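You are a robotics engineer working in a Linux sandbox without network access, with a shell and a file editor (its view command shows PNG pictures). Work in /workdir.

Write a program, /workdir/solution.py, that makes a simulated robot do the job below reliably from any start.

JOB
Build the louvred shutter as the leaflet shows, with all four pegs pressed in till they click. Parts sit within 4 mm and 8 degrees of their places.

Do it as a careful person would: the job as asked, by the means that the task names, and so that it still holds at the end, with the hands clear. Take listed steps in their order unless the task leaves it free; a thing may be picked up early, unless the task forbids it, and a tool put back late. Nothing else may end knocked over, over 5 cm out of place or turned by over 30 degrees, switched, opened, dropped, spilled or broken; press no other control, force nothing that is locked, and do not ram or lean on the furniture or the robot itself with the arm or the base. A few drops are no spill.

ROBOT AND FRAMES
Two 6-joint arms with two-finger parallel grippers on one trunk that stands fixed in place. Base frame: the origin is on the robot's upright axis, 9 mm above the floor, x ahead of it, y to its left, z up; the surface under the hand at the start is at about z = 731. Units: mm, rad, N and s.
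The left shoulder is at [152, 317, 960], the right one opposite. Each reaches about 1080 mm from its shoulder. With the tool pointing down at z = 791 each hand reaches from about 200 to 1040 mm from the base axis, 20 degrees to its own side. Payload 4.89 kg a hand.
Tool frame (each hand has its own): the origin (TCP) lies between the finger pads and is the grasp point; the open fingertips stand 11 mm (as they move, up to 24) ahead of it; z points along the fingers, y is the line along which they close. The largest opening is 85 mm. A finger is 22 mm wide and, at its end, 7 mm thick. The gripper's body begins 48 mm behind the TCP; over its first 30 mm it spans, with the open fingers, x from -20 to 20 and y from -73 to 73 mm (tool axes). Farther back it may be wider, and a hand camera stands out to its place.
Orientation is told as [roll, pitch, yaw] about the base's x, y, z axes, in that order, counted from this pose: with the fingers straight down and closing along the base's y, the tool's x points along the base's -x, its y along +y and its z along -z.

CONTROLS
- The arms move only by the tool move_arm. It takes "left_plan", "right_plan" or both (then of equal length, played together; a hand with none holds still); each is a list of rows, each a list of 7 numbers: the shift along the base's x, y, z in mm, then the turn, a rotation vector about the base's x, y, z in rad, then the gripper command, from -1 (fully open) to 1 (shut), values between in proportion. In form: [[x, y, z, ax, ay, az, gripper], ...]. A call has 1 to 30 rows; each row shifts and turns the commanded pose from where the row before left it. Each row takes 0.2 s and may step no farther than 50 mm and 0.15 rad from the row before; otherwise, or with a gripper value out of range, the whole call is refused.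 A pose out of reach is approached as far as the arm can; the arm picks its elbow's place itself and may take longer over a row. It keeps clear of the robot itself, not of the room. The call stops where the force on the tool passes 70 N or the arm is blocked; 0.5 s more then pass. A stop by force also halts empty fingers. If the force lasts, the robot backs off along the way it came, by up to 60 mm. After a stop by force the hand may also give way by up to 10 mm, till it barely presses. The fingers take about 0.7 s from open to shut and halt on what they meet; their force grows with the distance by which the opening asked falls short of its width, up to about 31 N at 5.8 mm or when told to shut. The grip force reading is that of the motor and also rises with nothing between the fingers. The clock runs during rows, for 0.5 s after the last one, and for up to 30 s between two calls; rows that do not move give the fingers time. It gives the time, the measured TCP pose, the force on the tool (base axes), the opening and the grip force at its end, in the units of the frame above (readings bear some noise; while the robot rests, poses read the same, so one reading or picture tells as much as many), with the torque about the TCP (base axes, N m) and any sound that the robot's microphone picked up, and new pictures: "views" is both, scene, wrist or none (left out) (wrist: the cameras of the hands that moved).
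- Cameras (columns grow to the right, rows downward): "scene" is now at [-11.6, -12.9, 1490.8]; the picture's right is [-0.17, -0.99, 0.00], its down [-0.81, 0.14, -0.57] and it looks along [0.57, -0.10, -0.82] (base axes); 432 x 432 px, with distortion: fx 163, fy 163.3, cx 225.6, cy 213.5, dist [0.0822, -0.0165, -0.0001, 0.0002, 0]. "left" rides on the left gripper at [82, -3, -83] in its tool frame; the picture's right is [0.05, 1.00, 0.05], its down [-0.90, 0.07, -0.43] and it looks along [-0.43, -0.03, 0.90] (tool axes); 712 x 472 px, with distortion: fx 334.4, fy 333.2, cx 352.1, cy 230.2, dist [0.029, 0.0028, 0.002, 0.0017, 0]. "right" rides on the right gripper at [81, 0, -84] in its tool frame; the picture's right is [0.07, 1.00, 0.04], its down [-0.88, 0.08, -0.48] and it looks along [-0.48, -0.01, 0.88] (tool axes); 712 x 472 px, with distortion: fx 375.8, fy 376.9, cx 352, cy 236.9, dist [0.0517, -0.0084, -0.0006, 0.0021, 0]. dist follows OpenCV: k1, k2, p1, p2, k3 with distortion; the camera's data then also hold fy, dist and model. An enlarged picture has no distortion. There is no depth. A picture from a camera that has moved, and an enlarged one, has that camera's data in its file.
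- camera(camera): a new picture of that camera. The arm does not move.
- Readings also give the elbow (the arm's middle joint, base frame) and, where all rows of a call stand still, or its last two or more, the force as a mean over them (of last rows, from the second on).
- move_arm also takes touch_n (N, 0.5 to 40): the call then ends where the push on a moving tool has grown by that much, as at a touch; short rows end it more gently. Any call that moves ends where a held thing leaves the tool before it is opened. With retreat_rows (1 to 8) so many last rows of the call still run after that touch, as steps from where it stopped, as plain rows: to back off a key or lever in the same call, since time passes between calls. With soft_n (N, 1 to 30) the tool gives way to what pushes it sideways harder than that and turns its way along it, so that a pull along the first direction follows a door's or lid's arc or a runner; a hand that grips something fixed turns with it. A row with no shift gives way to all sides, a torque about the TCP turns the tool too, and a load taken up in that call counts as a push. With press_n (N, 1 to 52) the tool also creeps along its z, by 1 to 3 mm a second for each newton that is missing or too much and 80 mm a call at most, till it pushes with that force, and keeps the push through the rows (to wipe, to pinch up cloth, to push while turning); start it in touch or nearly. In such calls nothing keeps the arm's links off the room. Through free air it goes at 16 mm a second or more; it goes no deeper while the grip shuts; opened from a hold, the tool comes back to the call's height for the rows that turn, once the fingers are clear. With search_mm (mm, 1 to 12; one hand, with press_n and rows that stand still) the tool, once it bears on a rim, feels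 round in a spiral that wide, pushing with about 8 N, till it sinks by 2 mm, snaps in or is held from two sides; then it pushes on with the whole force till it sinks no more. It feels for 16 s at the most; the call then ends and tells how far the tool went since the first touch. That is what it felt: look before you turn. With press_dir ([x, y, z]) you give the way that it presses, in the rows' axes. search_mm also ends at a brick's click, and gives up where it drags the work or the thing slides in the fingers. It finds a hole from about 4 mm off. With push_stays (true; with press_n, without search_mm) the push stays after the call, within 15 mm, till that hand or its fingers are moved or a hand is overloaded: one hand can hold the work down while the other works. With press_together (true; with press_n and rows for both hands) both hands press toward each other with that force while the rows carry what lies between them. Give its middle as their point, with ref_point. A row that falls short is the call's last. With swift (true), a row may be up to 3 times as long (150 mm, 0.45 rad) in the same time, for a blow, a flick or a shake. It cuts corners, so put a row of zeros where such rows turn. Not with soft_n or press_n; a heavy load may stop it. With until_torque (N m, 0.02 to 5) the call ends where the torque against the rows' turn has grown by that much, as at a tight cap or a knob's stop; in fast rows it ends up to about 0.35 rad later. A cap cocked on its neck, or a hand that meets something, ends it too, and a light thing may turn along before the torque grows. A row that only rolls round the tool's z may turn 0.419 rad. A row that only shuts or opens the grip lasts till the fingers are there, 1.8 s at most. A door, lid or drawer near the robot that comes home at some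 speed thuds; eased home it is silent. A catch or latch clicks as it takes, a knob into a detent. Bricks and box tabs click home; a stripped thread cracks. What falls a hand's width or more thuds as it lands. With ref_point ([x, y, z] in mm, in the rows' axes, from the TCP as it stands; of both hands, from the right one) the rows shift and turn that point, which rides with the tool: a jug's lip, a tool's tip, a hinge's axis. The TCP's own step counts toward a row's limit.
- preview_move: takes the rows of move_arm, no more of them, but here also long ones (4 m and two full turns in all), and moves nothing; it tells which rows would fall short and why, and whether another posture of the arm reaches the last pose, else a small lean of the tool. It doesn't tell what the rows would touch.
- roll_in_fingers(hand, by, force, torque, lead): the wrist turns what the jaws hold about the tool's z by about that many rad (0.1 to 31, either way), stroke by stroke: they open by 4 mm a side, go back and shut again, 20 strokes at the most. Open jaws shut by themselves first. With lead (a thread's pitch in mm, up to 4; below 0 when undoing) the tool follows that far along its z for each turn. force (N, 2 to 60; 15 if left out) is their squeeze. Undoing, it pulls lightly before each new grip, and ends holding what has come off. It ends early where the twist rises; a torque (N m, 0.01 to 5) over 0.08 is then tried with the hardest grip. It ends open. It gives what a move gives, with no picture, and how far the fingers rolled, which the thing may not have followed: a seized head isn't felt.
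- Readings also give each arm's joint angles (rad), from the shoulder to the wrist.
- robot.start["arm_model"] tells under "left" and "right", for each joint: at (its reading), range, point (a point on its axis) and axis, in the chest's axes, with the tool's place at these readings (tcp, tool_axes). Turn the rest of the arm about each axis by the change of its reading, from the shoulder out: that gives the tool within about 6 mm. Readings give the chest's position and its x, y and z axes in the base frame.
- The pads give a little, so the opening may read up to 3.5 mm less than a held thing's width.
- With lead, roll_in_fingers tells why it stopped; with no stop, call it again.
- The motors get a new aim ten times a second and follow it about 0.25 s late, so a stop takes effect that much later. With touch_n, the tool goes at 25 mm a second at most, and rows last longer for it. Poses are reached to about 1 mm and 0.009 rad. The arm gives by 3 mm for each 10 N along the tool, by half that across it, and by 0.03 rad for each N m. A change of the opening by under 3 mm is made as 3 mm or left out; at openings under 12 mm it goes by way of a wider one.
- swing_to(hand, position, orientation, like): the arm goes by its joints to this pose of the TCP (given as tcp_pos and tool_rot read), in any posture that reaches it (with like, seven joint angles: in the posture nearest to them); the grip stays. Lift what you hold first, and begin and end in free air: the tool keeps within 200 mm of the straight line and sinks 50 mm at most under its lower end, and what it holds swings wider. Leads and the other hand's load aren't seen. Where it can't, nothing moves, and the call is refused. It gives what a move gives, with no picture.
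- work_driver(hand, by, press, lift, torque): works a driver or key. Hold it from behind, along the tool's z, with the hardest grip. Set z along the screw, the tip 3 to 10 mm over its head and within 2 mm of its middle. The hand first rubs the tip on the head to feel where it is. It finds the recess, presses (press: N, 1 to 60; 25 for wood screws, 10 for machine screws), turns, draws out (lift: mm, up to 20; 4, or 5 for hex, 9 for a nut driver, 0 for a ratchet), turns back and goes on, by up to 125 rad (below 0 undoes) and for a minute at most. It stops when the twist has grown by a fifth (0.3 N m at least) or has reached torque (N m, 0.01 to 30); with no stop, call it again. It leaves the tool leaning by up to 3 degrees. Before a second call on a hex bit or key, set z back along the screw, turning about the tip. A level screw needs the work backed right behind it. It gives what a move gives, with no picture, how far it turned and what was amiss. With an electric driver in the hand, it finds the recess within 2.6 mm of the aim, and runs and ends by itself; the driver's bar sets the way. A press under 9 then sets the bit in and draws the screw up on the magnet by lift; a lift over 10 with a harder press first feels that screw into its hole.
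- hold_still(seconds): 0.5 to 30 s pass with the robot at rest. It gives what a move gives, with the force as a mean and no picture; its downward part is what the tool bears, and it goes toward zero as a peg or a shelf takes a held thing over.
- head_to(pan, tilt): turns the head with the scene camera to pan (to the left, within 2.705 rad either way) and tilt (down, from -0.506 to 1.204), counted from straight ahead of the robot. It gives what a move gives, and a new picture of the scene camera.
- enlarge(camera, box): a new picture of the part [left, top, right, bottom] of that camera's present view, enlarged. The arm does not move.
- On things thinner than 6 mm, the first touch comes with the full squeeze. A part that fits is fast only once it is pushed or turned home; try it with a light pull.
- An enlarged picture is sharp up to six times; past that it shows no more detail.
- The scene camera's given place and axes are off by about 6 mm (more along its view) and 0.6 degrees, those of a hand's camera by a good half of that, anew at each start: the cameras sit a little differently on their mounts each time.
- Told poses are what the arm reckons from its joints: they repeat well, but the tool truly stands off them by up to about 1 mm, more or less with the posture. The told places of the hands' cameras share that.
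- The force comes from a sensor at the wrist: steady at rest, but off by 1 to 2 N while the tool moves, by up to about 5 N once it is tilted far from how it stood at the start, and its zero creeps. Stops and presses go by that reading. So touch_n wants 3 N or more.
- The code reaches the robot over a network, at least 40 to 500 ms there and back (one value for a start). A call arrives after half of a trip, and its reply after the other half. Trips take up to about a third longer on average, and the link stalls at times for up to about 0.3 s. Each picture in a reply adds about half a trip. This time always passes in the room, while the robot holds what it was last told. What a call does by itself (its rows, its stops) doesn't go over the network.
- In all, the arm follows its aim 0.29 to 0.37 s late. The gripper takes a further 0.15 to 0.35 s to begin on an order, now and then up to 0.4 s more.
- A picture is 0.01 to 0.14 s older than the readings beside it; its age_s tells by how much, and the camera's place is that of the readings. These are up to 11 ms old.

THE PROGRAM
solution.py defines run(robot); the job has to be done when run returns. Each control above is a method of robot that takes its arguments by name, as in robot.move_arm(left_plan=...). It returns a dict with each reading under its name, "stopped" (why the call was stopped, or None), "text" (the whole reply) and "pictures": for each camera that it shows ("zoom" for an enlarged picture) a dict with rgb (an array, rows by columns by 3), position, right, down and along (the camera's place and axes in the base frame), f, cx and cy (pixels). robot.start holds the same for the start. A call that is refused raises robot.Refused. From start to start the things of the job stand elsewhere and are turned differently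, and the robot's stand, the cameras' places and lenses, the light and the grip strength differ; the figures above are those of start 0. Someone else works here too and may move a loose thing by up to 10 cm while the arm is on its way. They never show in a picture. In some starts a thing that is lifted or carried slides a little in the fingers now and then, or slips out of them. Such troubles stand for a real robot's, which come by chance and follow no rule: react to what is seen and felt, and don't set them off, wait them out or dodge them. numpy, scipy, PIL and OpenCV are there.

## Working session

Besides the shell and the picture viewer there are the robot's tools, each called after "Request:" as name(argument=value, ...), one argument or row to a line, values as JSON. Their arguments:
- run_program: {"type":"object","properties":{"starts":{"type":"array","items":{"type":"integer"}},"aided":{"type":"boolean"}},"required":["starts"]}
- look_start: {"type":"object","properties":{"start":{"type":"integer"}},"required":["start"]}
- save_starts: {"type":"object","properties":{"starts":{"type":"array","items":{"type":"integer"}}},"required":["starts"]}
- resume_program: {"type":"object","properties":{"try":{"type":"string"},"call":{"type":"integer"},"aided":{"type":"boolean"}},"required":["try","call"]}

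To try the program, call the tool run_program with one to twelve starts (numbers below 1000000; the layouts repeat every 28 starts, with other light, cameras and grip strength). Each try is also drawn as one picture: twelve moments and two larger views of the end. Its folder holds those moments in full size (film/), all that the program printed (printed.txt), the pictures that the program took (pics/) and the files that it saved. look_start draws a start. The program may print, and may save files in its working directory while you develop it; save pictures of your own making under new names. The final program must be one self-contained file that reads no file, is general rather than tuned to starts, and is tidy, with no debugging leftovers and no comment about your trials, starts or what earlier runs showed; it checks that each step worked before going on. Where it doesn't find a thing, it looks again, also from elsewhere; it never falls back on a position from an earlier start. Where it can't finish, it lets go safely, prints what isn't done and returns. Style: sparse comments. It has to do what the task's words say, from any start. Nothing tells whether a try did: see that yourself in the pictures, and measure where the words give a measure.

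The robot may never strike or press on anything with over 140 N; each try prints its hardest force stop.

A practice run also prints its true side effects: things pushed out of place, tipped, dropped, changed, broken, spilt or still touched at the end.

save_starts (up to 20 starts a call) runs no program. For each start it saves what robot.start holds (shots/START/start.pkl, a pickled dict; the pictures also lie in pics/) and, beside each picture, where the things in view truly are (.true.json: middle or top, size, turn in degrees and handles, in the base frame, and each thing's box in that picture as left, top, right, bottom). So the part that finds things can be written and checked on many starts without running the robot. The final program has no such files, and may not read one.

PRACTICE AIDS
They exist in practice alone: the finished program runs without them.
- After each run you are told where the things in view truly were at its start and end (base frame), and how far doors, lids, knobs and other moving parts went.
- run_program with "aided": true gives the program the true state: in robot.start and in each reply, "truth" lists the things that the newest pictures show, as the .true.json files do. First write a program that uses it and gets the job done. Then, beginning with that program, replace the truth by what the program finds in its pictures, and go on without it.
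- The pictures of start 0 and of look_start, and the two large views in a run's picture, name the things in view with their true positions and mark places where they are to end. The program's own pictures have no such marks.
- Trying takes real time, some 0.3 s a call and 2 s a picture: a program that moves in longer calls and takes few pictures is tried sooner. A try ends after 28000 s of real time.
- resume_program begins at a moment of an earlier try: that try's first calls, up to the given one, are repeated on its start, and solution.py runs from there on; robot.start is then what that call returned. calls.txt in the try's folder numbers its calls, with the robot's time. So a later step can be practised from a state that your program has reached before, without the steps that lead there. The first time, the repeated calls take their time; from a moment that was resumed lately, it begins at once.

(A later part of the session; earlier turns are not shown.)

```bash
cd /workdir && cat src/30_views.py src/40_shapes.py src/50_seeing.py
```

```text
# ---------------------------------------------------------------- pictures

class View:
    """A picture with its camera's data."""

    def __init__(self, picture):
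        self.image = np.asarray(picture["rgb"], np.float32)
        u, _, v = np.linalg.svd(np.stack([picture[k] for k in ("right", "down", "along")], 1))
        self.told = shift(picture["position"])
        self.told[:3, :3] = u @ v
        self.pose = self.told
        self.focal = np.array([picture["f"], picture.get("fy", picture["f"])], float)
        self.centre = np.array([picture["cx"], picture["cy"]], float)
        self.dist = np.array(picture.get("dist", np.zeros(5)), float)
        self.size = np.array(self.image.shape[1::-1])
        self.blinds = []

    def bend(self, xy):
        k1, k2, p1, p2 = self.dist[:4]
        x, y = xy[..., 0], xy[..., 1]
        r = np.minimum(x * x + y * y, 3.0)
        gain = 1 + k1 * r + k2 * r * r
        return np.stack([x * gain + 2 * p1 * x * y + p2 * (r + 2 * x * x),
                         y * gain + p1 * (r + 2 * y * y) + 2 * p2 * x * y], -1)

    def depth(self, points):
        return (points - at(self.pose)) @ self.pose[:3, 2]

    def project(self, points, pose=None):
        pose = self.pose if pose is None else pose
        q = (points - at(pose)) @ pose[:3, :3]
        xy = q[..., :2] / np.maximum(q[..., 2:], 1)
        return (self.bend(np.clip(xy, -5, 5)) if self.dist.any() else xy) * self.focal + self.centre

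    def ray(self, pixels):
        bent = (np.asarray(pixels, float) - self.centre) / self.focal
        xy = bent
        for _ in range(6):
            xy = xy + bent - self.bend(xy)
        return unit(np.concatenate([xy, np.ones_like(xy[..., :1])], -1) @ self.pose[:3, :3].T)

    def on_level(self, pixels, z):
        d = self.ray(pixels)
        return at(self.pose) + d * ((z - self.pose[2, 3]) / np.minimum(d[..., 2], -1e-3))[..., None]

    def pixel_mm(self, point):
        return max(self.depth(point), 20) / self.focal[0]

    def inside(self, pixels, margin=2):
        return ((pixels >= margin) & (pixels <= self.size - 1 - margin)).all(-1)

    def sees(self, points, others=()):
        seen = self.inside(self.project(points)) & (self.depth(points) > 20)
        seen[seen] = ~hidden(points[seen], at(self.pose), self.blinds, 1.5) & ~hidden(points[seen], at(self.pose), others)
        return seen

    def sample(self, pixels, image=None):
        image = self.image if image is None else image
        flat = np.asarray(pixels, np.float32).reshape(-1, 2)
        padded = np.concatenate([flat, np.zeros((1024 - len(flat) % 1024, 2), np.float32)]).reshape(-1, 1024, 2)
        values = cv2.remap(image, padded, None, cv2.INTER_LINEAR, borderMode=cv2.BORDER_REPLICATE)
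        return values.reshape((-1,) + image.shape[2:])[:len(flat)].reshape(np.shape(pixels)[:-1] + image.shape[2:])


# ------------------------------------------------------------------ shapes

def ramp(v, low, high):
    return np.clip((v - low) / (high - low), 0, 1)


def white(rgb):
    top = rgb.max(-1) + 1
    return ramp(rgb.min(-1) / top, 0.52, 0.74) * 1.25 * np.log(np.maximum(top / 50, 1))


def teal(rgb):
    cool = rgb[..., 1:].min(-1)
    return ramp((cool - rgb[..., 0]) / (rgb.max(-1) + 12), 0.13, 0.3)


def reddish(rgb):
    r, g, b = np.moveaxis(rgb, -1, 0) + 10
    return 4 * np.log(np.maximum(r / g / 1.25, 1)) * ramp((g - b + 6) / (abs(r - b) + 6), -0.02, 0.06)


def rim(corners, spacing, up=Z):
    """Edge samples (point, tangent, outward) round a face whose corners run anticlockwise."""
    rows = []
    for a, b in zip(np.array(corners, float), np.roll(corners, -1, 0)):
        count = max(round(length(b - a) / spacing), 4 if length(b - a) > 1.9 else 1)
        rows += [(a + (b - a) * (k + 0.5) / count, unit(b - a), np.cross(unit(b - a), up)) for k in range(count)]
    return np.array(rows)


def hole_rim(centre, side=1):
    return rim(centre + 4.3 * turn(Z, -side * np.arange(16) * np.pi / 8)[:, :3, 0], 2, side * Z)


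def face_rim(box, up, spacing):
    a = np.roll(abs(up), 1)
    b = np.cross(up, a)
    corners = np.array([up + a + b, up - a + b, up - a - b, up + a - b]) * box.half
    return rim(place(box.pose, corners), spacing, box.pose[:3, :3] @ up)


class Solid:
    """Boxes that are known in pictures by the rims of some of their faces."""

    def __init__(self, boxes, colour, rims):
        self.boxes, self.colour, self.edges = boxes, colour, np.concatenate(rims)
        self.hull = self.edges[::4, 0]

    def outline(self, eye):
        p, along, out = np.swapaxes(self.edges, 0, 1)
        return self.edges[((unit(eye - p) * np.cross(out, along)).sum(-1) > 0.25) & ~hidden(p, eye, self.boxes)]


class Slab(Solid):
    """A box with rounded edges that is known by its silhouette."""

    def __init__(self, box, colour, rounding, spacing):
        core, self.rounding = Box(box.pose, box.half - rounding), rounding
        super().__init__([box], colour, [face_rim(core, s * up, spacing) for up in (X, Y, Z) for s in (-1, 1)])

    def outline(self, eye):
        p, along, out = np.swapaxes(self.edges, 0, 1)
        away = unit(np.cross(along, eye - p))
        last_seen = (((eye - p) * np.cross(out, along)).sum(-1) > 0) & (((eye - p) * out).sum(-1) <= 0)
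        return np.stack([p + self.rounding * away, along, away], 1)[last_seen]


class Turned:
    """A round shape about z, made of convex pieces given as (height, radius) lists."""

    def __init__(self, pieces, spacing):
        spokes = turn(Z, np.arange(40) * np.pi / 20)[:, :3, 0]
        self.clouds = [np.concatenate([z * Z + r * spokes for z, r in piece]) for piece in pieces]
        self.boxes = [Box.between(c.min(0), c.max(0)) for c in self.clouds]
        self.hull = np.concatenate(self.clouds)[::10]
        self.colour, self.spacing = reddish, spacing

    def outline(self, eye):
        axes = axes_pose(eye, (0.3, 0.5, 0.8), -eye)[:3, :3]

        def flat(points):
            q = (points - eye) @ axes
            return (q[:, :2] / q[:, 2:] * length(eye)).astype(np.float32)

        rings = [c[cv2.convexHull(flat(c), returnPoints=False)[:, 0]] for c in self.clouds]
        rows = []
        for ring in rings:
            closed = np.concatenate([ring, ring[:1]])
            run = np.r_[0, np.cumsum(length(np.diff(flat(closed), axis=0)))]
            marks = np.arange(0, run[-1], self.spacing)
            k = np.searchsorted(run, marks, "right") - 1
            along = closed[k + 1] - closed[k]
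            p = closed[k] + along * ((marks - run[k]) / (run[k + 1] - run[k]))[:, None]
            out = unit(np.cross(unit(along), eye - p))
            out *= np.sign((out * (p - ring.mean(0))).sum(-1, keepdims=True))
            clear = np.ones(len(p), bool)
            for other in map(flat, rings):
                side, to = np.roll(other, -1, 0) - other, flat(p + 0.5 * out)[:, None] - other
                left = side[:, 0] * to[..., 1] > side[:, 1] * to[..., 0]
                clear &= left.any(1) & ~left.all(1)
            rows.append(np.stack([p, np.cross(out, unit(eye - p)), out], 1)[clear])
        return np.concatenate(rows)


def both_sides(low, high, mirror):
    return [Box.between(low, high), Box.between(np.multiply(low, mirror), np.multiply(high, mirror))]


def frame_shape():
    boxes = (both_sides((136, -120, 0), (160, 120, 46), (-1, 1, 1))
             + both_sides((-136, 76, 0), (136, 116.5, RAIL_TOP), (1, -1, 1))
             + both_sides((-136, 116.5, 0), (136, 120, 46), (1, -1, 1)))
    teeth = [(seat[0, 3] + x, y, RAIL_TOP) for seat in SLAT_SEATS for x, y in ((6.7, 76), (6.7, 89), (19.3, 89), (19.3, 76))]
    side = np.array([(-136, 76, RAIL_TOP), *teeth, (136, 76, RAIL_TOP)])
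    window = rim([*side, *side[::-1] * (1, -1, 1)], 6)
    window[abs(window[:, 0, 0]) > 135.9, 0, 2] = 46
    outer = face_rim(Box.between((-160, -120, 0), (160, 120, 46)), Z, 6)
    return Solid(boxes, white, [window, outer, *map(hole_rim, HOLES)])


def strip_shape():
    box = Box(np.eye(4), (135, 20, 6))
    holes = [hole_rim(np.array((x, 0, 6 * s)), s) for x in (-100, 100) for s in (-1, 1)]
    return Solid([box], white, [face_rim(box, Z, 5), face_rim(box, -Z, 5), *holes])


def board_shape(boxes, holes=()):
    return Solid(boxes, None, [*(face_rim(box, Z, 6) for box in boxes), *map(hole_rim, holes)])


SLOT_LEAN = np.radians(35)
RAIL_TOP = 42
HOLES = grid((-100, 100), (-96, 96), (RAIL_TOP,))
SLAT_SEATS = [shift((30 * k - 105, 0, 23.3)) @ turn(Y, SLOT_LEAN) for k in range(8)]
STRIP_SEATS = [shift((0, y, 48)) for y in (-96, 96)]

FRAME, STRIP = frame_shape(), strip_shape()
SLAT = Slab(Box(np.eye(4), (3, 88, 20)), teal, 1.5, 4)
PEG_STEM, PEG_HEAD = ((-19, 2), (-15, 3.85), (5, 3.85)), ((5, 8), (16.5, 8), (19, 6))
PEG, KNOB = Turned([PEG_STEM, PEG_HEAD], 1.5), Turned([PEG_HEAD], 1.5)
LEAFLET = Slab(Box(shift(4 * Z) @ turn(Y, 0.48) @ shift(148.5 * Z), (0.9, 210, 148.5)), white, 0, 12)
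RACK = board_shape([Box.between((-139, -105, 0), (139, 105, 10)), *both_sides((-139, 62, 10), (139, 74, 24), (1, -1, 1))])
TRAY = board_shape([Box.between((-100, -145, 0), (100, 145, 10)), Box.between((40, -110, 10), (70, 110, 36)),
                    *both_sides((-85, 53, 10), (15, 63, 18), (1, -1, 1))], grid((55,), (-90, -30, 30, 90), (36,)))


class Part:
    def __init__(self, shape, pose):
        self.shape, self.pose = shape, pose

    def boxes(self):
        return [box.moved(self.pose) for box in self.shape.boxes]


# ------------------------------------------------------------------ seeing

def harmonics(angle, signed):
    return np.stack([f(n * angle) for n in ((1, 3) if signed else (2, 4)) for f in (np.cos, np.sin)], -1) * (0.8, 0.8, 0.6, 0.6)


def edge_field(image, colour):
    """Strength and direction of edges: those that lead out of a colour, or any if none is given."""
    values = colour(image)[..., None] if colour else np.log(image + 20)
    gx, gy = (ndimage.gaussian_filter(values, (1, 1, 0), order) for order in ((0, 1, 0), (1, 0, 0)))
    if colour:
        strength = np.hypot(gx, gy)
        return harmonics(np.arctan2(-gy, -gx)[..., 0], True) * strength / np.hypot(strength, 0.15)
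    gx, gy = (g - ndimage.gaussian_filter(g, (1.5, 1.5, 0)) for g in (gx, gy))
    double = ndimage.gaussian_filter(np.stack([(gx * gx - gy * gy).sum(-1), 2 * (gx * gy).sum(-1)], -1), (0.7, 0.7, 0))
    return harmonics(heading(double) / 2, False) * (length(double) / (length(double) + 0.0015))[..., None]


def sweep(views, shape, stances, centre, half, cell, block=400, apart=30, others=(), by_colour=True):
    """Slides the shape, in each stance, over a level area. Gives (score, pose) of the best places."""
    eye, count = at(views[0].pose), np.maximum(np.ceil(2 * np.ones(2) * half / block), 1).astype(int)
    colour = shape.colour if by_colour else None
    side = np.ceil(2 * np.ones(2) * half / count / cell).astype(int)
    reach = max(length(box.corners()).max() for box in shape.boxes)
    slant = (length((centre - eye)[:2]) + np.max(half)) / (eye[2] - centre[2])
    pad = int(reach * np.hypot(1, min(slant, 1.5)) / cell) + 3
    origin = centre - cell * np.r_[side * count / 2 + pad, 0]
    columns, rows = side * count + 2 * pad
    ground = origin + cell * np.stack([*np.meshgrid(np.arange(columns), np.arange(rows)), np.zeros((rows, columns))], -1)
    field, best_margin = np.zeros((rows, columns, 4), np.float32), np.zeros((rows, columns))
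    for view in views:
        pixels = view.project(ground)
        margin = ndimage.distance_transform_cdt(np.pad(view.sees(ground, others), 1))[1:-1, 1:-1]
        smooth = cv2.GaussianBlur(view.image, None, max(0.4 * cell / view.pixel_mm(centre), 0.5))
        use = margin > np.maximum(best_margin, 2)
        field[use], best_margin[use] = edge_field(view.sample(pixels, smooth), colour)[use], margin[use]

    def dropped(points):
        return (eye + (points - eye) * ((centre[2] - eye[2]) / np.minimum(points[:, 2] - eye[2], -1))[:, None])[:, :2]

    scores = np.zeros((count[1] * side[1], count[0] * side[0]), np.float32)
    choice = np.zeros(scores.shape, int)
    for i, j in grid(range(count[0]), range(count[1])).astype(int) * side:
        window = np.ascontiguousarray(field[j:j + side[1] + 2 * pad, i:i + side[0] + 2 * pad])
        middle = origin[:2] + cell * (np.array((i, j)) + side / 2 + pad)
        here = np.s_[j:j + side[1], i:i + side[0]]
        for k, stance in enumerate(stances if window.any() else ()):
            pose = shift((*middle, 0)) @ stance
            p, along, out = np.swapaxes(shape.outline(place(inv(pose), eye)), 0, 1)
            spots, normals = edge_normals(lambda q: dropped(place(pose, q)), p, along, out)
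            spots = np.clip((spots - middle) / cell + pad, 0, 2 * pad).round().astype(int)
            low, high = spots.min(0), spots.max(0)
            kernel = np.zeros((*(high - low + 1)[::-1], 4), np.float32)
            np.add.at(kernel, tuple((spots - low).T[::-1]), harmonics(heading(normals), colour) / len(p))
            score = cv2.matchTemplate(window[low[1]:high[1] + side[1], low[0]:high[0] + side[0]], kernel, cv2.TM_CCORR)
            choice[here][score > scores[here]] = k
            scores[here] = np.maximum(scores[here], score)
    peaks = np.argwhere((scores == ndimage.maximum_filter(scores, int(2 * apart / cell) | 1)) & (scores > 0.1))
    peaks = sorted(peaks, key=lambda ji: -scores[tuple(ji)])[:80]
    return [(scores[j, i], shift(ground[j + pad, i + pad] * (1, 1, 0)) @ stances[choice[j, i]]) for j, i in peaks]


def edge_normals(project, points, along, out):
    spots = project(points)
    normals = unit(project(points + 0.2 * along) - spots)[:, ::-1] * (1, -1)
    return spots, normals * np.sign((normals * (project(points + 0.2 * out) - spots)).sum(-1, keepdims=True))


class Match:
    """Where a view shows the edges of a shape that is expected within reach mm of a pose."""

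    def __init__(self, view, shape, pose, reach, others=()):
        edges = shape.outline(place(inv(pose), at(view.pose)))
        for sideways in (-1.5, 1.5):
            edges = edges[view.sees(place(pose, edges[:, 0] + sideways * edges[:, 2]), others)]
        self.view, self.points, self.sought = view, edges[:, 0], len(edges)
        spots, self.normals = edge_normals(lambda q: view.project(place(pose, q)), *np.swapaxes(edges, 0, 1))
        self.scale = np.maximum(view.depth(place(pose, self.points)), 20) / view.focal[0]
        pitch = np.maximum(reach / self.scale / 8, 0.5)
        steps = np.arange(-14, 15)
        across = (pitch[:, None] * self.normals)[:, None, None]
        lines = spots[:, None, None] + across * steps[:, None] + across[..., ::-1] * (1, -1) * np.arange(-2, 3)[:, None, None]
        profile = view.sample(lines).mean(1)
        slope = length(ndimage.gaussian_filter1d(profile, 1, 1, 1))
        contrast = np.maximum(slope - ndimage.uniform_filter1d(slope, 15, 1), 0) / (length(profile) + 20)
        merit = contrast / (contrast + 0.03) * (slope == ndimage.maximum_filter1d(slope, 3, 1))
        if shape.colour:
            inside = shape.colour(profile)
            inside = np.exp(2 * (inside - inside.max(1, keepdims=True))) if shape.colour is white else inside
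            step = np.roll(inside, 3, 1) - np.roll(inside, -3, 1)
            merit *= np.clip(step + 0.6 * (shape.colour is reddish), 0, 1)
        k = np.argmax((merit * np.exp(-(steps / 10) ** 2))[:, 4:-4], 1) + 4
        n = np.arange(len(k))
        before, peak, after = slope[n, k - 1], slope[n, k], slope[n, k + 1]
        fine = np.clip(0.5 * (after - before) / np.maximum(2 * peak - before - after, 1e-6), -0.5, 0.5)
        self.pixels = spots + self.normals * (pitch * (steps[k] + fine))[:, None]
        self.trust = ramp(merit[n, k], 0.1, 0.35) * view.inside(self.pixels)
        self.blur = 0.25 + 0.35 * self.scale

    def misses(self, pose, camera=None):
        """Distances from the found edges, in units of their accuracy."""
        return ((self.view.project(place(pose, self.points), camera) - self.pixels) * self.normals).sum(-1) * self.scale / self.blur

    def agreeing(self, pose):
        return (self.trust * np.exp(-(self.misses(pose) / 2) ** 2)).sum()


def solve(misses, trust, spread, start, softness):
    """Robust least squares with a prior of the given spread around zero."""
    x = start.copy()
    for _ in range(4):
        r = misses(x)
        J = np.stack([(misses(x + 0.001 * step) - r) / 0.001 for step in np.diag(spread)], 1)
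        w = 0.2 * trust / (1 + (r / softness) ** 2) ** 2
        x -= spread * np.linalg.solve(J.T @ (w[:, None] * J) + np.eye(len(x)), J.T @ (w * r) + x / spread)
    return x


def fit(views, shape, pose, spread, reach=6, others=()):
    """Lays the shape on its edges. The spread tells how far it may be off, along and about its own axes.

    Gives the pose and the share of its visible outline that the views confirm.
    """
    spread, d = np.array(spread, float), np.zeros(6)
    for width in np.geomspace(max(reach, 1.2), 1.2, 3 + (reach > 3) + (reach > 8)):
        matches = [Match(view, shape, nudged(pose, d), width, others) for view in views]
        if sum(m.sought for m in matches) < 12:
            return pose, 0.0
        d = solve(lambda x: np.concatenate([m.misses(nudged(pose, x)) for m in matches]),
                  np.concatenate([m.trust for m in matches]), spread, d,
                  np.maximum(width / np.concatenate([m.blur for m in matches]), 2.5))
    pose = nudged(pose, d)
    return pose, sum(m.agreeing(pose) for m in matches) / sum(m.sought for m in matches)


def distinct(shape, found):
    """Of (merit, pose) pairs, those that do not lie in a better one."""
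    kept = []
    for merit, pose in sorted(found, key=lambda f: -f[0]):
        if all(box.distance(at(pose)) > 6 for _, other in kept for box in Part(shape, other).boxes()):
            kept.append((merit, pose))
    return kept


def best_fit(views, shape, poses, spread, reach, others=()):
    return max((fit(views, shape, pose, spread, reach, others) for pose in poses), key=lambda f: f[1], default=(None, 0.0))


def adjust_mount(sightings, frame, frame_spread, mount_spread):
    """One frame pose and one correction of the camera's seat that explain all (view, fitted pose) pairs."""
    matches = [Match(view, FRAME, pose, 1.2) for view, pose in sightings]
    spread = np.r_[frame_spread, mount_spread]
    x = np.zeros(12)
    for softness in (200, 6, 3):
        x = solve(lambda x: np.concatenate([m.misses(nudged(frame, x), nudged(m.view.told, x[6:])) for m in matches]),
                  0.3 * np.concatenate([m.trust for m in matches]), spread, x, softness)
    return nudged(frame, x), x[6:]


def stands_out(views, pose, others):
    """Near 1 where a peg's outline encloses something redder than what lies on every side of it."""
    view = min(views, key=lambda v: length(v.project(at(pose)) / v.size - 0.5))
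    p, _, out = np.swapaxes(PEG.outline(place(inv(pose), at(view.pose))), 0, 1)
    seen = view.sees(place(pose, p - 2 * out), others)
    if seen.sum() < 20:
        return 0.0
    p, out = p[seen], out[seen]
    inner, *outer = (view.sample(view.project(place(pose, p + k * out))) for k in (-2, 2.5, 6))
    redder = np.clip((reddish(inner) - reddish(np.array(outer))) / 0.4, -1, 1).mean(0)
    sides = np.maximum(out @ out[::4].T, 0) ** 4
    return ramp((redder @ sides / sides.sum(0)).min(), -0.3, 0.9) * ramp(inner[:, 0], 25, 50).mean()


def peg_hints(views, table, centre, half, others):
    """Gives (merit, pose) of what looks like a lying or standing peg."""
    lying = flat_pose((0, 0, table + 12), np.radians(np.arange(0, 360, 15))) @ turn(Y, np.pi / 2)
    found = []
    for shape, stances, level in ((PEG, lying, 12), (KNOB, [shift((0, 0, table + 31))], 43)):
        hits = sweep(views, shape, stances, np.r_[centre[:2], table + level], half, 1.5, 260, 10, others)
        hits = sorted(((score * stands_out(views, pose, others), pose) for score, pose in hits), key=lambda h: -h[0])
        for merit, pose in hits[:10]:
            pose, support = fit(views, PEG, pose, (2, 2, 2, 0.15, 0.15, FIXED), 2, others)
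            found.append((support * np.sqrt(merit * stands_out(views, pose, others)), pose))
    return found


def peg_close_up(view, centre, half, others):
    """The most peg-like thing near a point: its pose, but for its distance, and its merit."""
    lying = flat_pose(centre[2] * Z, np.radians(np.arange(0, 360, 7.5))) @ turn(Y, np.pi / 2)
    best = None, 0.0
    for by_colour, (shape, stances) in itertools.product((False, True), ((PEG, lying), (KNOB, [shift((centre[2] - 12) * Z)]))):
        for _, pose in sweep([view], shape, stances, centre, half, 0.6, 100, 2, others, by_colour)[:3]:
            pose, support = fit([view], PEG, pose, (8, 8, 8, 0.25, 0.25, FIXED), 2, others)
            merit = support * (0.7 + 0.3 * stands_out([view], pose, others))
            best = max(best, (pose, merit), key=lambda b: b[1])
    return best


def patches(views, colour, centre, half, others):
    """Middles of the areas of a colour on a level, largest first."""
    ground = centre + np.stack(np.meshgrid(*(np.arange(-h, h, 3.0) for h in half), 0.0), -1)[:, :, 0]
    mask = np.any([view.sees(ground, others) & (colour(view.sample(view.project(ground))) > 0.8) for view in views], 0)
    labels, count = ndimage.label(ndimage.binary_dilation(mask, iterations=7))
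    groups = sorted((ground[mask & (labels == k + 1)] for k in range(count)), key=len, reverse=True)
    return [np.percentile(group, (2, 98), axis=0).mean(0) for group in groups if len(group) > 40]
```

```bash
cd /workdir && cat src/60_robot.py src/70_bench.py src/80_job.py
```

```text
# ------------------------------------------------------------------- robot

class Camera:
    def __init__(self, robot, name, hands, hand=None):
        self.robot, self.name, self.hands, self.hand = robot, name, hands, hand
        self.lens = View(robot.start["pictures"][name])
        self.bracket = inv(hand.pose) @ self.lens.told if hand else None
        self.mount = np.zeros(6)

    def told(self):
        return self.hand.pose @ self.bracket if self.hand else self.lens.told

    def view(self, reply, key):
        view = View(reply["pictures"][key])
        view.pose = nudged(view.told, self.mount)
        view.blinds = [box for hand in self.hands for box in hand.blinds()]
        return view

    def look(self):
        return self.view(self.robot.camera(camera=self.name), self.name)

    def enlarge(self, middle, share):
        half = self.lens.size / 2 * np.clip(share, 1 / 6, 1)
        middle = np.clip(middle, half, self.lens.size - half)
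        box = np.r_[middle - half, middle + half].tolist()
        return self.view(self.robot.enlarge(camera=self.name, box=box), "zoom")

    def zoom(self, points, margin):
        """A picture that shows the points with a margin in mm."""
        pose = nudged(self.told(), self.mount)
        around = np.reshape(points, (-1, 1, 3)) + margin * np.r_[pose[:3, :2].T, -pose[:3, :2].T]
        pixels = np.clip(self.lens.project(around.reshape(-1, 3), pose), 0, self.lens.size)
        share = (np.ptp(pixels, axis=0) / self.lens.size).max()
        return self.look() if share > 0.9 else self.enlarge((pixels.min(0) + pixels.max(0)) / 2, share)

    def frames(self, points, opening):
        """Whether points, given in the tool's axes, show in this hand camera."""
        pose = nudged(self.bracket, self.mount)
        return self.lens.inside(self.lens.project(points, pose), 25) & ~hidden(points, at(pose), hand_boxes(opening), 1)


class Hand:
    def __init__(self, robot, name, side, hands):
        self.robot, self.name = robot, name
        self.linkage = Linkage(side, (60, 420 * side, 960))
        self.read(robot.start)
        self.camera = Camera(robot, name, hands, self)
        self.asked = WIDEST
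        self.load = self.hold = None

    def read(self, reply):
        self.pose = shift(reply[self.name + "_tcp_pos"])
        self.pose[:3, :3] = Rotation.from_euler("xyz", reply[self.name + "_tool_rot"]).as_matrix() @ DOWN[:3, :3]
        self.opening = reply[self.name + "_opening"]
        self.force = np.array(reply[self.name + "_contact_force"], float)

    def blinds(self):
        return ([box.moved(self.pose) for box in hand_boxes(self.opening)]
                + [Box(shift(centre), np.full(3, 0.8 * radius)) for centre, radius in zip(*self.linkage.spheres(self.pose))])

    def gap(self, poses, opening, boxes):
        """The room that hand, load and arm would have at each pose, less a margin."""
        points, radii = hand_spheres(opening)
        if self.load:
            load = place(self.hold, self.load.shape.hull)
            points, radii = np.r_[points, load], np.r_[radii, np.zeros(len(load))]
        joints, girths = self.linkage.spheres(poses)
        return np.minimum(clearance(place(poses, points), 1.1 * radii + 0.4, boxes), clearance(joints, girths + 12, boxes))

    def play(self, poses, rest=0, **options):
        """Moves through the poses, one row each, and gives the last reply."""
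        poses = np.concatenate([self.pose[None], poses])
        poses = np.concatenate([poses, np.repeat(poses[-1:], rest, 0)])
        rows = np.c_[(*step_between(poses[:-1], poses[1:]), np.full(len(poses) - 1, 1 - 2 * self.asked / WIDEST))]
        for first in range(0, len(rows), 30):
            reply = self.robot.move_arm(**{self.name + "_plan": rows[first:first + 30].tolist()}, **options)
            self.read(reply)
            if reply["stopped"]:
                break
        return reply

    def line(self, target, pace=30, rest=0, **options):
        move, rotation = step_between(self.pose, target)
        count = int(max(length(move) / pace, length(rotation) / 0.1)) + 1
        share = np.arange(1, count + 1)[:, None] / count
        return self.play(stepped(self.pose, share * move, share * rotation), rest, **options)

    def jaws(self, opening):
        self.asked = opening
        self.play(self.pose[None], 1)


# ------------------------------------------------------------------- bench

USUAL_TABLE = 740
LEVEL = np.array((1, 1, 1, 0, 0, 1))


def headings(z, step, span=360, about=0.0):
    return flat_pose(z * Z, about + np.radians(np.arange(-span / 2, span / 2, step)))


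def levelled(pose):
    return flat_pose(at(pose), heading(pose[:3, 0]))


class Bench:
    """The robot, what it knows of the table, and how it gets about there."""

    def __init__(self, robot):
        self.robot = robot
        self.hands = []
        self.hands += [Hand(robot, "left", 1, self.hands), Hand(robot, "right", -1, self.hands)]
        self.scene = Camera(robot, "scene", self.hands)
        self.bearing = robot.start["head pan, tilt"][0]
        self.table = USUAL_TABLE
        self.frame = None
        self.fixtures, self.loose, self.built = {}, [], []

    def boxes(self, *but):
        parts = [self.frame, *self.fixtures.values(), *self.loose]
        parts += [Part(part.shape, self.frame.pose @ part.pose) for part in self.built if part not in but]
        return [box for part in parts if part and part not in but for box in part.boxes()]

    def obstacles(self, *but):
        return self.boxes(*but) + [Box.between((300, -2000, 0), (2000, 2000, self.table))]

    def other(self, hand):
        return self.hands[hand is self.hands[0]]

    def travel(self, hand, target, rest=1):
        linkage = hand.linkage
        boxes = self.obstacles() + self.other(hand).blinds()
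        ends = linkage.posture(np.array([hand.pose, target]))
        routes = []
        for height, farthest in ((0, 2000), (130, 2000), (200, 2000), (200, 620), (300, 620), (240, 500)):
            lifted = np.maximum(ends, np.r_[-9, 0, self.table + height, -9, -9, -9])
            drawn_in = np.minimum(lifted, np.r_[9, farthest, 2000, 9, 9, 9])
            poses = linkage.route([ends[0], lifted[0], *drawn_in, lifted[1], ends[1]])
            from_ends = np.minimum(length(at(poses) - at(hand.pose)), length(at(poses) - at(target)))
            excess = (hand.gap(poses, hand.opening, boxes) - np.minimum(0.2 * from_ends, 25)).min()
            if linkage.spare_reach(poses[1:], max(STEEPEST, *linkage.raised(ends)) + 0.05).min() > -8:
                routes.append((excess, poses))
                if excess > min(hand.gap(poses[[0, -1]], hand.opening, boxes).min() - 2, 5):
                    break
        excess, poses = max(routes, key=lambda r: r[0], default=(-np.inf, None))
        if excess < -12:
            raise Setback("no free way for the arm")
        reply = hand.play(paced(poses, 30 if hand.load else 45), rest)
        if reply["stopped"] or length(at(hand.pose) - at(target)) > 6:
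            raise Setback(reply["stopped"] or "the arm fell short")

    def park(self, hand):
        side = hand.linkage.side
        home = hand.linkage.pose(np.array((0.5 * self.bearing + side * 0.75, 500, self.table + 210, 0, 0, 0)))
        if length(at(home) - at(hand.pose)) > 40:
            self.travel(hand, home, 0)

    def go(self, hand, target):
        self.park(self.other(hand))
        self.travel(hand, target)

    def viewpoint(self, hand, target, distance, sight=-Z, roll=None):
        """The cost and pose of a look at a point along about the given line of sight."""
        linkage, camera = hand.linkage, hand.camera
        pitch, lean, rolls = grid(np.arange(-0.9, 0.7, 0.15), np.arange(-0.6, 0.7, 0.15), np.arange(-2.8, 2.9, 0.4)).T
        poses = turn(Z, linkage.posture(shift(target) @ DOWN)[0]) @ turn(Y, pitch) @ turn(X, lean) @ turn(Z, rolls) @ DOWN
        ray = camera.bracket[:3, :3] @ unit((0, -0.15, 1))
        poses[:, :3, 3] = target - place(poses, at(camera.bracket) + distance * ray)
        costs = length(poses[:, :3, :3] @ ray - unit(sight)) + 0.05 * np.hypot(pitch, lean)
        costs += 0.05 * abs(rolls - linkage.posture(hand.pose)[5]) if roll is None else 0.4 * abs(rolls - roll)
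        costs[linkage.spare_reach(poses) < 3] = np.inf
        best = np.argsort(costs)[:300]
        costs = np.where(hand.gap(poses[best], hand.opening, self.obstacles()) > 20, costs[best], np.inf)
        return costs.min(), poses[best[costs.argmin()]]

    def peer(self, target, distance, sight=-Z, roll=None, hands=None):
        """Brings the better placed hand's camera to bear on a point, and gives that hand."""
        options = [(*self.viewpoint(hand, target, distance, sight, roll), hand) for hand in hands or self.hands if not hand.load]
        cost, pose, hand = min(options, key=lambda o: o[0] + length(at(o[1]) - at(o[2].pose)) / 5000)
        if np.isinf(cost):
            raise Setback("no view of the place")
        hand.asked = WIDEST
        self.go(hand, pose)
        return hand

    def overview(self):
        """Enlarged scene pictures of the table's width."""
        for hand in self.hands:
            self.park(hand)
        lens = self.scene.lens
        return [self.scene.enlarge(lens.centre + lens.focal * (x, 0), 0.5 * lens.focal[0] / lens.size[0])
                for x in (-0.63, -0.21, 0.21, 0.63)]

    def middle(self, height):
        return np.array((830, 830 * np.sin(self.bearing), self.table + height))

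    def spot_frame(self, views):
        hits = sweep(views, FRAME, headings(self.table, 4, 180), self.middle(45), (260, 600), 7, 1200, 60)
        guesses = [pose @ turn(Z, a) for _, pose in hits[:2] for a in (0, np.pi)]
        return best_fit(views, FRAME, guesses, (15, 15, 10, 0.01, 0.01, 0.05), 12)

    def find_frame(self):
        """Turns the head till the frame shows, and gives the pictures that show it."""
        first = self.bearing
        for swing, tilt in ((0, 0.76), (0.4, 0.7), (-0.4, 0.7), (0, 0.95), (0, 0.55)):
            self.bearing = first + swing
            self.scene.lens = View(self.robot.head_to(pan=self.bearing, tilt=tilt)["pictures"]["scene"])
            views = self.overview()
            pose, support = self.spot_frame(views)
            if support > 0.45:
                self.frame = Part(FRAME, pose)
                return views
        raise GiveUp("the frame was not found")

    def find_leaflet(self):
        behind = at(self.frame.pose) + (230, 0, 130)
        views = [self.scene.zoom(behind, 450)]
        hits = sweep(views, LEAFLET, headings(self.frame.pose[2, 3], 4, 100), behind, 250, 10, 100, 60)
        pose, support = best_fit(views, LEAFLET, [p for _, p in hits[:3]], (20, 20, 2, FIXED, 0.01, 0.06), 20, self.frame.boxes())
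        if support > 0.2:
            self.fixtures[LEAFLET] = Part(LEAFLET, pose)

    def calibrate(self, hand):
        """Learns how the hand's camera truly sits, from views of the frame."""
        sightings, pose = [], levelled(self.frame.pose)
        for sight, roll in (((0, -0.3, -1), 1.6), ((0.2, 0, -1), 0), ((0.6, 0.3, -1), 0.3), ((0, 0.3, -1), -1.6), ((0.5, 0, -1), -2.7)):
            self.peer(place(pose, RAIL_TOP * Z), 300, sight, roll, [hand])
            views = [hand.camera.look()]
            guesses = [p for rise in (-16, 0, 16)
                       for _, p in sweep(views, FRAME, headings(pose[2, 3] + rise, 1.5, 6, heading(pose[:3, 0])),
                                         place(pose, (44 + rise) * Z), 50, 4)[:1]]
            found, support = best_fit(views, FRAME, guesses, (10, 10, 15, 0.01, 0.01, 0.03), 10)
            if support > 0.5:
                sightings.append((views[0], found))
        if len(sightings) < 3:
            raise Setback("the frame did not show in the hand's camera")
        pose, hand.camera.mount = adjust_mount(sightings, pose, (30, 30, 30, FIXED, FIXED, 0.05), (3, 3, 6, 0.008, 0.008, 0.008))
        self.frame.pose, self.table = pose, pose[2, 3]

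    def survey(self):
        views = self.find_frame()
        seen_at = self.frame.pose
        self.find_leaflet()
        for hand in self.hands:
            self.calibrate(hand)
        _, self.scene.mount = adjust_mount([(v, seen_at) for v in views], self.frame.pose, np.full(6, FIXED), (6, 6, 12, 0.012, 0.012, 0.012))
        for view in views:
            view.pose = nudged(view.told, self.scene.mount)
        self.find_leaflet()
        self.find_strips(views)
        self.find_slats(views)

    def of_kind(self, shape):
        return [part for part in self.loose if part.shape is shape]

    def forget(self, shape):
        self.loose = [part for part in self.loose if part.shape is not shape]

    def find_board(self, views, shape, near):
        others = self.boxes(self.fixtures.get(shape))
        hits = sweep(views, shape, headings(self.table, 3), np.r_[near[:2], self.table + 20], 90, 3, 200, 8, others)
        pose, support = best_fit(views, shape, [p for _, p in hits[:6]], (5, 5, 0.5, FIXED, FIXED, 0.03), 5, others)
        if support > 0.5:
            self.fixtures[shape] = Part(shape, pose)

    def find_strips(self, views):
        self.forget(STRIP)
        others = self.frame.boxes()
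        hits = distinct(STRIP, sweep(views, STRIP, headings(self.table + 24, 3, 180), self.middle(30), (300, 800), 4, 600, 25, others))
        fits = [fit(views, STRIP, pose, (6, 4, 3, 0.1, 0.01, 0.03), 6, others)[::-1] for _, pose in hits[:6]]
        self.loose += [Part(STRIP, pose) for support, pose in distinct(STRIP, fits)[:2] if support > 0.5]
        if TRAY not in self.fixtures and self.of_kind(STRIP):
            self.find_board(views, TRAY, np.mean([at(strip.pose) for strip in self.of_kind(STRIP)], 0))

    def find_slats(self, views):
        self.forget(SLAT)
        for centre in patches(views, teal, self.middle(35), (330, 800), self.boxes())[:1]:
            close = [self.peer(centre, 330).camera.look()]
            others = self.frame.boxes()
            hits = distinct(SLAT, sweep(close, SLAT, headings(self.table + 30, 3, 180), centre, 200, 3, 80, 15, others))
            fits = [fit(close, SLAT, pose, (4, 6, 0.3, 0.003, 0.03, 0.04), 5, others)[::-1] for _, pose in hits[:12]]
            self.loose += [Part(SLAT, pose) for support, pose in distinct(SLAT, fits)[:8] if support > 0.45]
            if RACK not in self.fixtures:
                self.find_board(close, RACK, centre)


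# --------------------------------------------------------------------- job

class Grasps:
    """Ways to hold a kind of part: tool poses in its axes, their costs, and the jaw openings."""

    def __init__(self, poses, costs, width, wide, release):
        self.poses, self.costs = poses, costs
        self.width, self.wide, self.release = width, wide, release


def slat_grasps():
    tilt, offset, side, depth = grid(np.radians(np.arange(-50, 51, 10)), (-50, -35, -20, 0, 20, 35, 50),
                                     (-np.pi / 2, np.pi / 2), (21, 10)).T
    poses = shift(np.outer(offset, Y) + 20 * Z) @ turn(X, tilt) @ turn(Z, side) @ DOWN @ shift(np.outer(depth - fingertip(6), Z))
    return Grasps(poses, (tilt / 0.5) ** 2 + (offset / 45) ** 2 + (21 - depth) / 8, 6, 24, 13)


SLAT_GRASPS = slat_grasps()
HALF_TURNS = turn(Z, np.array((0, np.pi)))


class Job(Bench):
    def effort(self, hand, poses, way, opening, boxes):
        """The cost of working at each pose and leaving it by the shift way; infinite where that can't be done."""
        stages = shift(np.outer((0, 0.15, 0.4, 1), way))[:, None] @ poses
        reach = hand.linkage.spare_reach(stages).min(0)
        gap = np.zeros(len(poses))
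        gap[reach > 0] = hand.gap(stages[:, reach > 0], opening, boxes).min(0)
        return np.where(gap > 0, 1 / (abs(gap) + 1) + 15 / (abs(reach) + 8), np.inf)

    def slat_efforts(self, hand, seat):
        """For each grasp: the least cost of bringing a slat into a slot, and the pose to let it go at."""
        pose = self.frame.pose @ seat
        goals = [(short / 20, seat @ shift(short * Z) @ flip) for short in (1.5, 10, 18, 26, 31) for flip in HALF_TURNS]
        costs = np.array([extra + self.effort(hand, self.frame.pose @ goal @ SLAT_GRASPS.poses, 55 * pose[:3, 2],
                                              SLAT_GRASPS.release, self.obstacles()) for extra, goal in goals])
        return costs.min(0), [goals[k][1] for k in costs.argmin(0)]

    def plan_slat(self):
        """Shares the slats among the open slots, and gives hand, slat, grasp and goal for the next one."""
        seats, slats = SLAT_SEATS[len(self.built):], self.of_kind(SLAT)
        if not slats:
            raise Setback("no slat in sight")
        costs, goals = [], []
        for hand in self.hands:
            ends = place(inv(SLAT_GRASPS.poses), [(0, -88, 20), (0, 88, 20)])
            blind = ~(hand.camera.frames(ends, 6) & (ends[..., 0] > 0)).any(1)
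            taking = [self.effort(hand, slat.pose @ SLAT_GRASPS.poses, 60 * Z, SLAT_GRASPS.wide, self.obstacles()) for slat in slats]
            setting = [self.slat_efforts(hand, seat) for seat in seats]
            costs.append(np.array([s[0] for s in setting])[:, None] + taking + SLAT_GRASPS.costs + 3 * blind)
            goals.append(setting[0][1])
        costs = np.array(costs)
        table = np.minimum(costs.min((0, 3)), 100)[:len(slats)]
        table[0] = np.where(table[0] < 100, table[0], 1000)
        k = linear_sum_assignment(table)[1][0]
        h, g = np.unravel_index(costs[:, 0, k].argmin(), costs[:, 0, k].shape)
        if np.isinf(costs[h, 0, k, g]):
            raise Setback("no way to bring a slat to its slot")
        return self.hands[h], slats[k], SLAT_GRASPS.poses[g], goals[h][g]

    def take(self, hand, part, grasp, grasps, way):
        hand.asked = WIDEST
        self.go(hand, shift(way) @ part.pose @ grasp)
        views = [hand.camera.look()]
        pose, support = fit(views, part.shape, part.pose, (3, 4, 0.5, 0.003, 0.03, 0.02), 5, self.boxes(part))
        if support < 0.45:
            raise Setback("the part is no longer there")
        part.pose = pose
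        hand.asked = grasps.wide
        hand.line(shift(0.6 * way) @ pose @ grasp, 10, 3)
        if hand.line(pose @ grasp, 5, touch_n=6)["stopped"]:
            raise Setback("the fingers met something")
        hand.jaws(0)
        if abs(hand.opening - grasps.width + 1.5) > 3:
            raise Setback("the grip missed")
        self.loose.remove(part)
        hand.load, hand.hold = part, inv(grasp)
        hand.line(shift(way) @ hand.pose, 12)

    def check_frame(self, views):
        load = [box for hand in self.hands if hand.load for box in Part(hand.load.shape, hand.pose @ hand.hold).boxes()]
        pose, support = fit(views, FRAME, self.frame.pose, (2, 2, 0.7, 0.002, 0.002, 0.015), 5, self.boxes(self.frame) + load)
        if support < 0.45:
            raise Setback("the frame is no longer there")
        self.frame.pose = flat_pose(np.r_[at(pose)[:2], self.table], heading(pose[:3, 0]))
        return pose

    def set_slat(self):
        seat = SLAT_SEATS[len(self.built)]
        hand, slat, grasp, goal = self.plan_slat()
        self.take(hand, slat, grasp, SLAT_GRASPS, 60 * Z)
        above = shift(at(seat) + 52 * seat[:3, 2] - at(goal)) @ goal
        self.travel(hand, self.frame.pose @ above @ inv(hand.hold))
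        views = [hand.camera.look()]
        pose, support = fit(views, SLAT, hand.pose @ hand.hold, (0.7, 5, 1, 0.01, 0.01, 0.01), 5)
        hand.hold = inv(hand.pose) @ pose
        frame = self.check_frame(views)
        for offset in (0, 1.2, -1.2, 2.4, -2.4):
            hand.line(frame @ above @ shift((0, offset, -4)) @ inv(hand.hold), 5)
            hand.line(frame @ goal @ shift((0, offset, 0)) @ inv(hand.hold), 5, touch_n=4)
            if at(inv(frame @ goal) @ hand.pose @ hand.hold)[2] < 10:
                break
        hand.jaws(SLAT_GRASPS.release)
        hand.load = None
        hand.line(shift(55 * (frame @ seat)[:3, 2]) @ hand.pose, 15)
        self.built.append(Part(SLAT, seat))
        hand.camera.look()


def run(robot):
    job = Job(robot)
    job.survey()
    for _ in SLAT_SEATS:
        job.set_slat()
    for hand in job.hands:
        job.park(hand)
```

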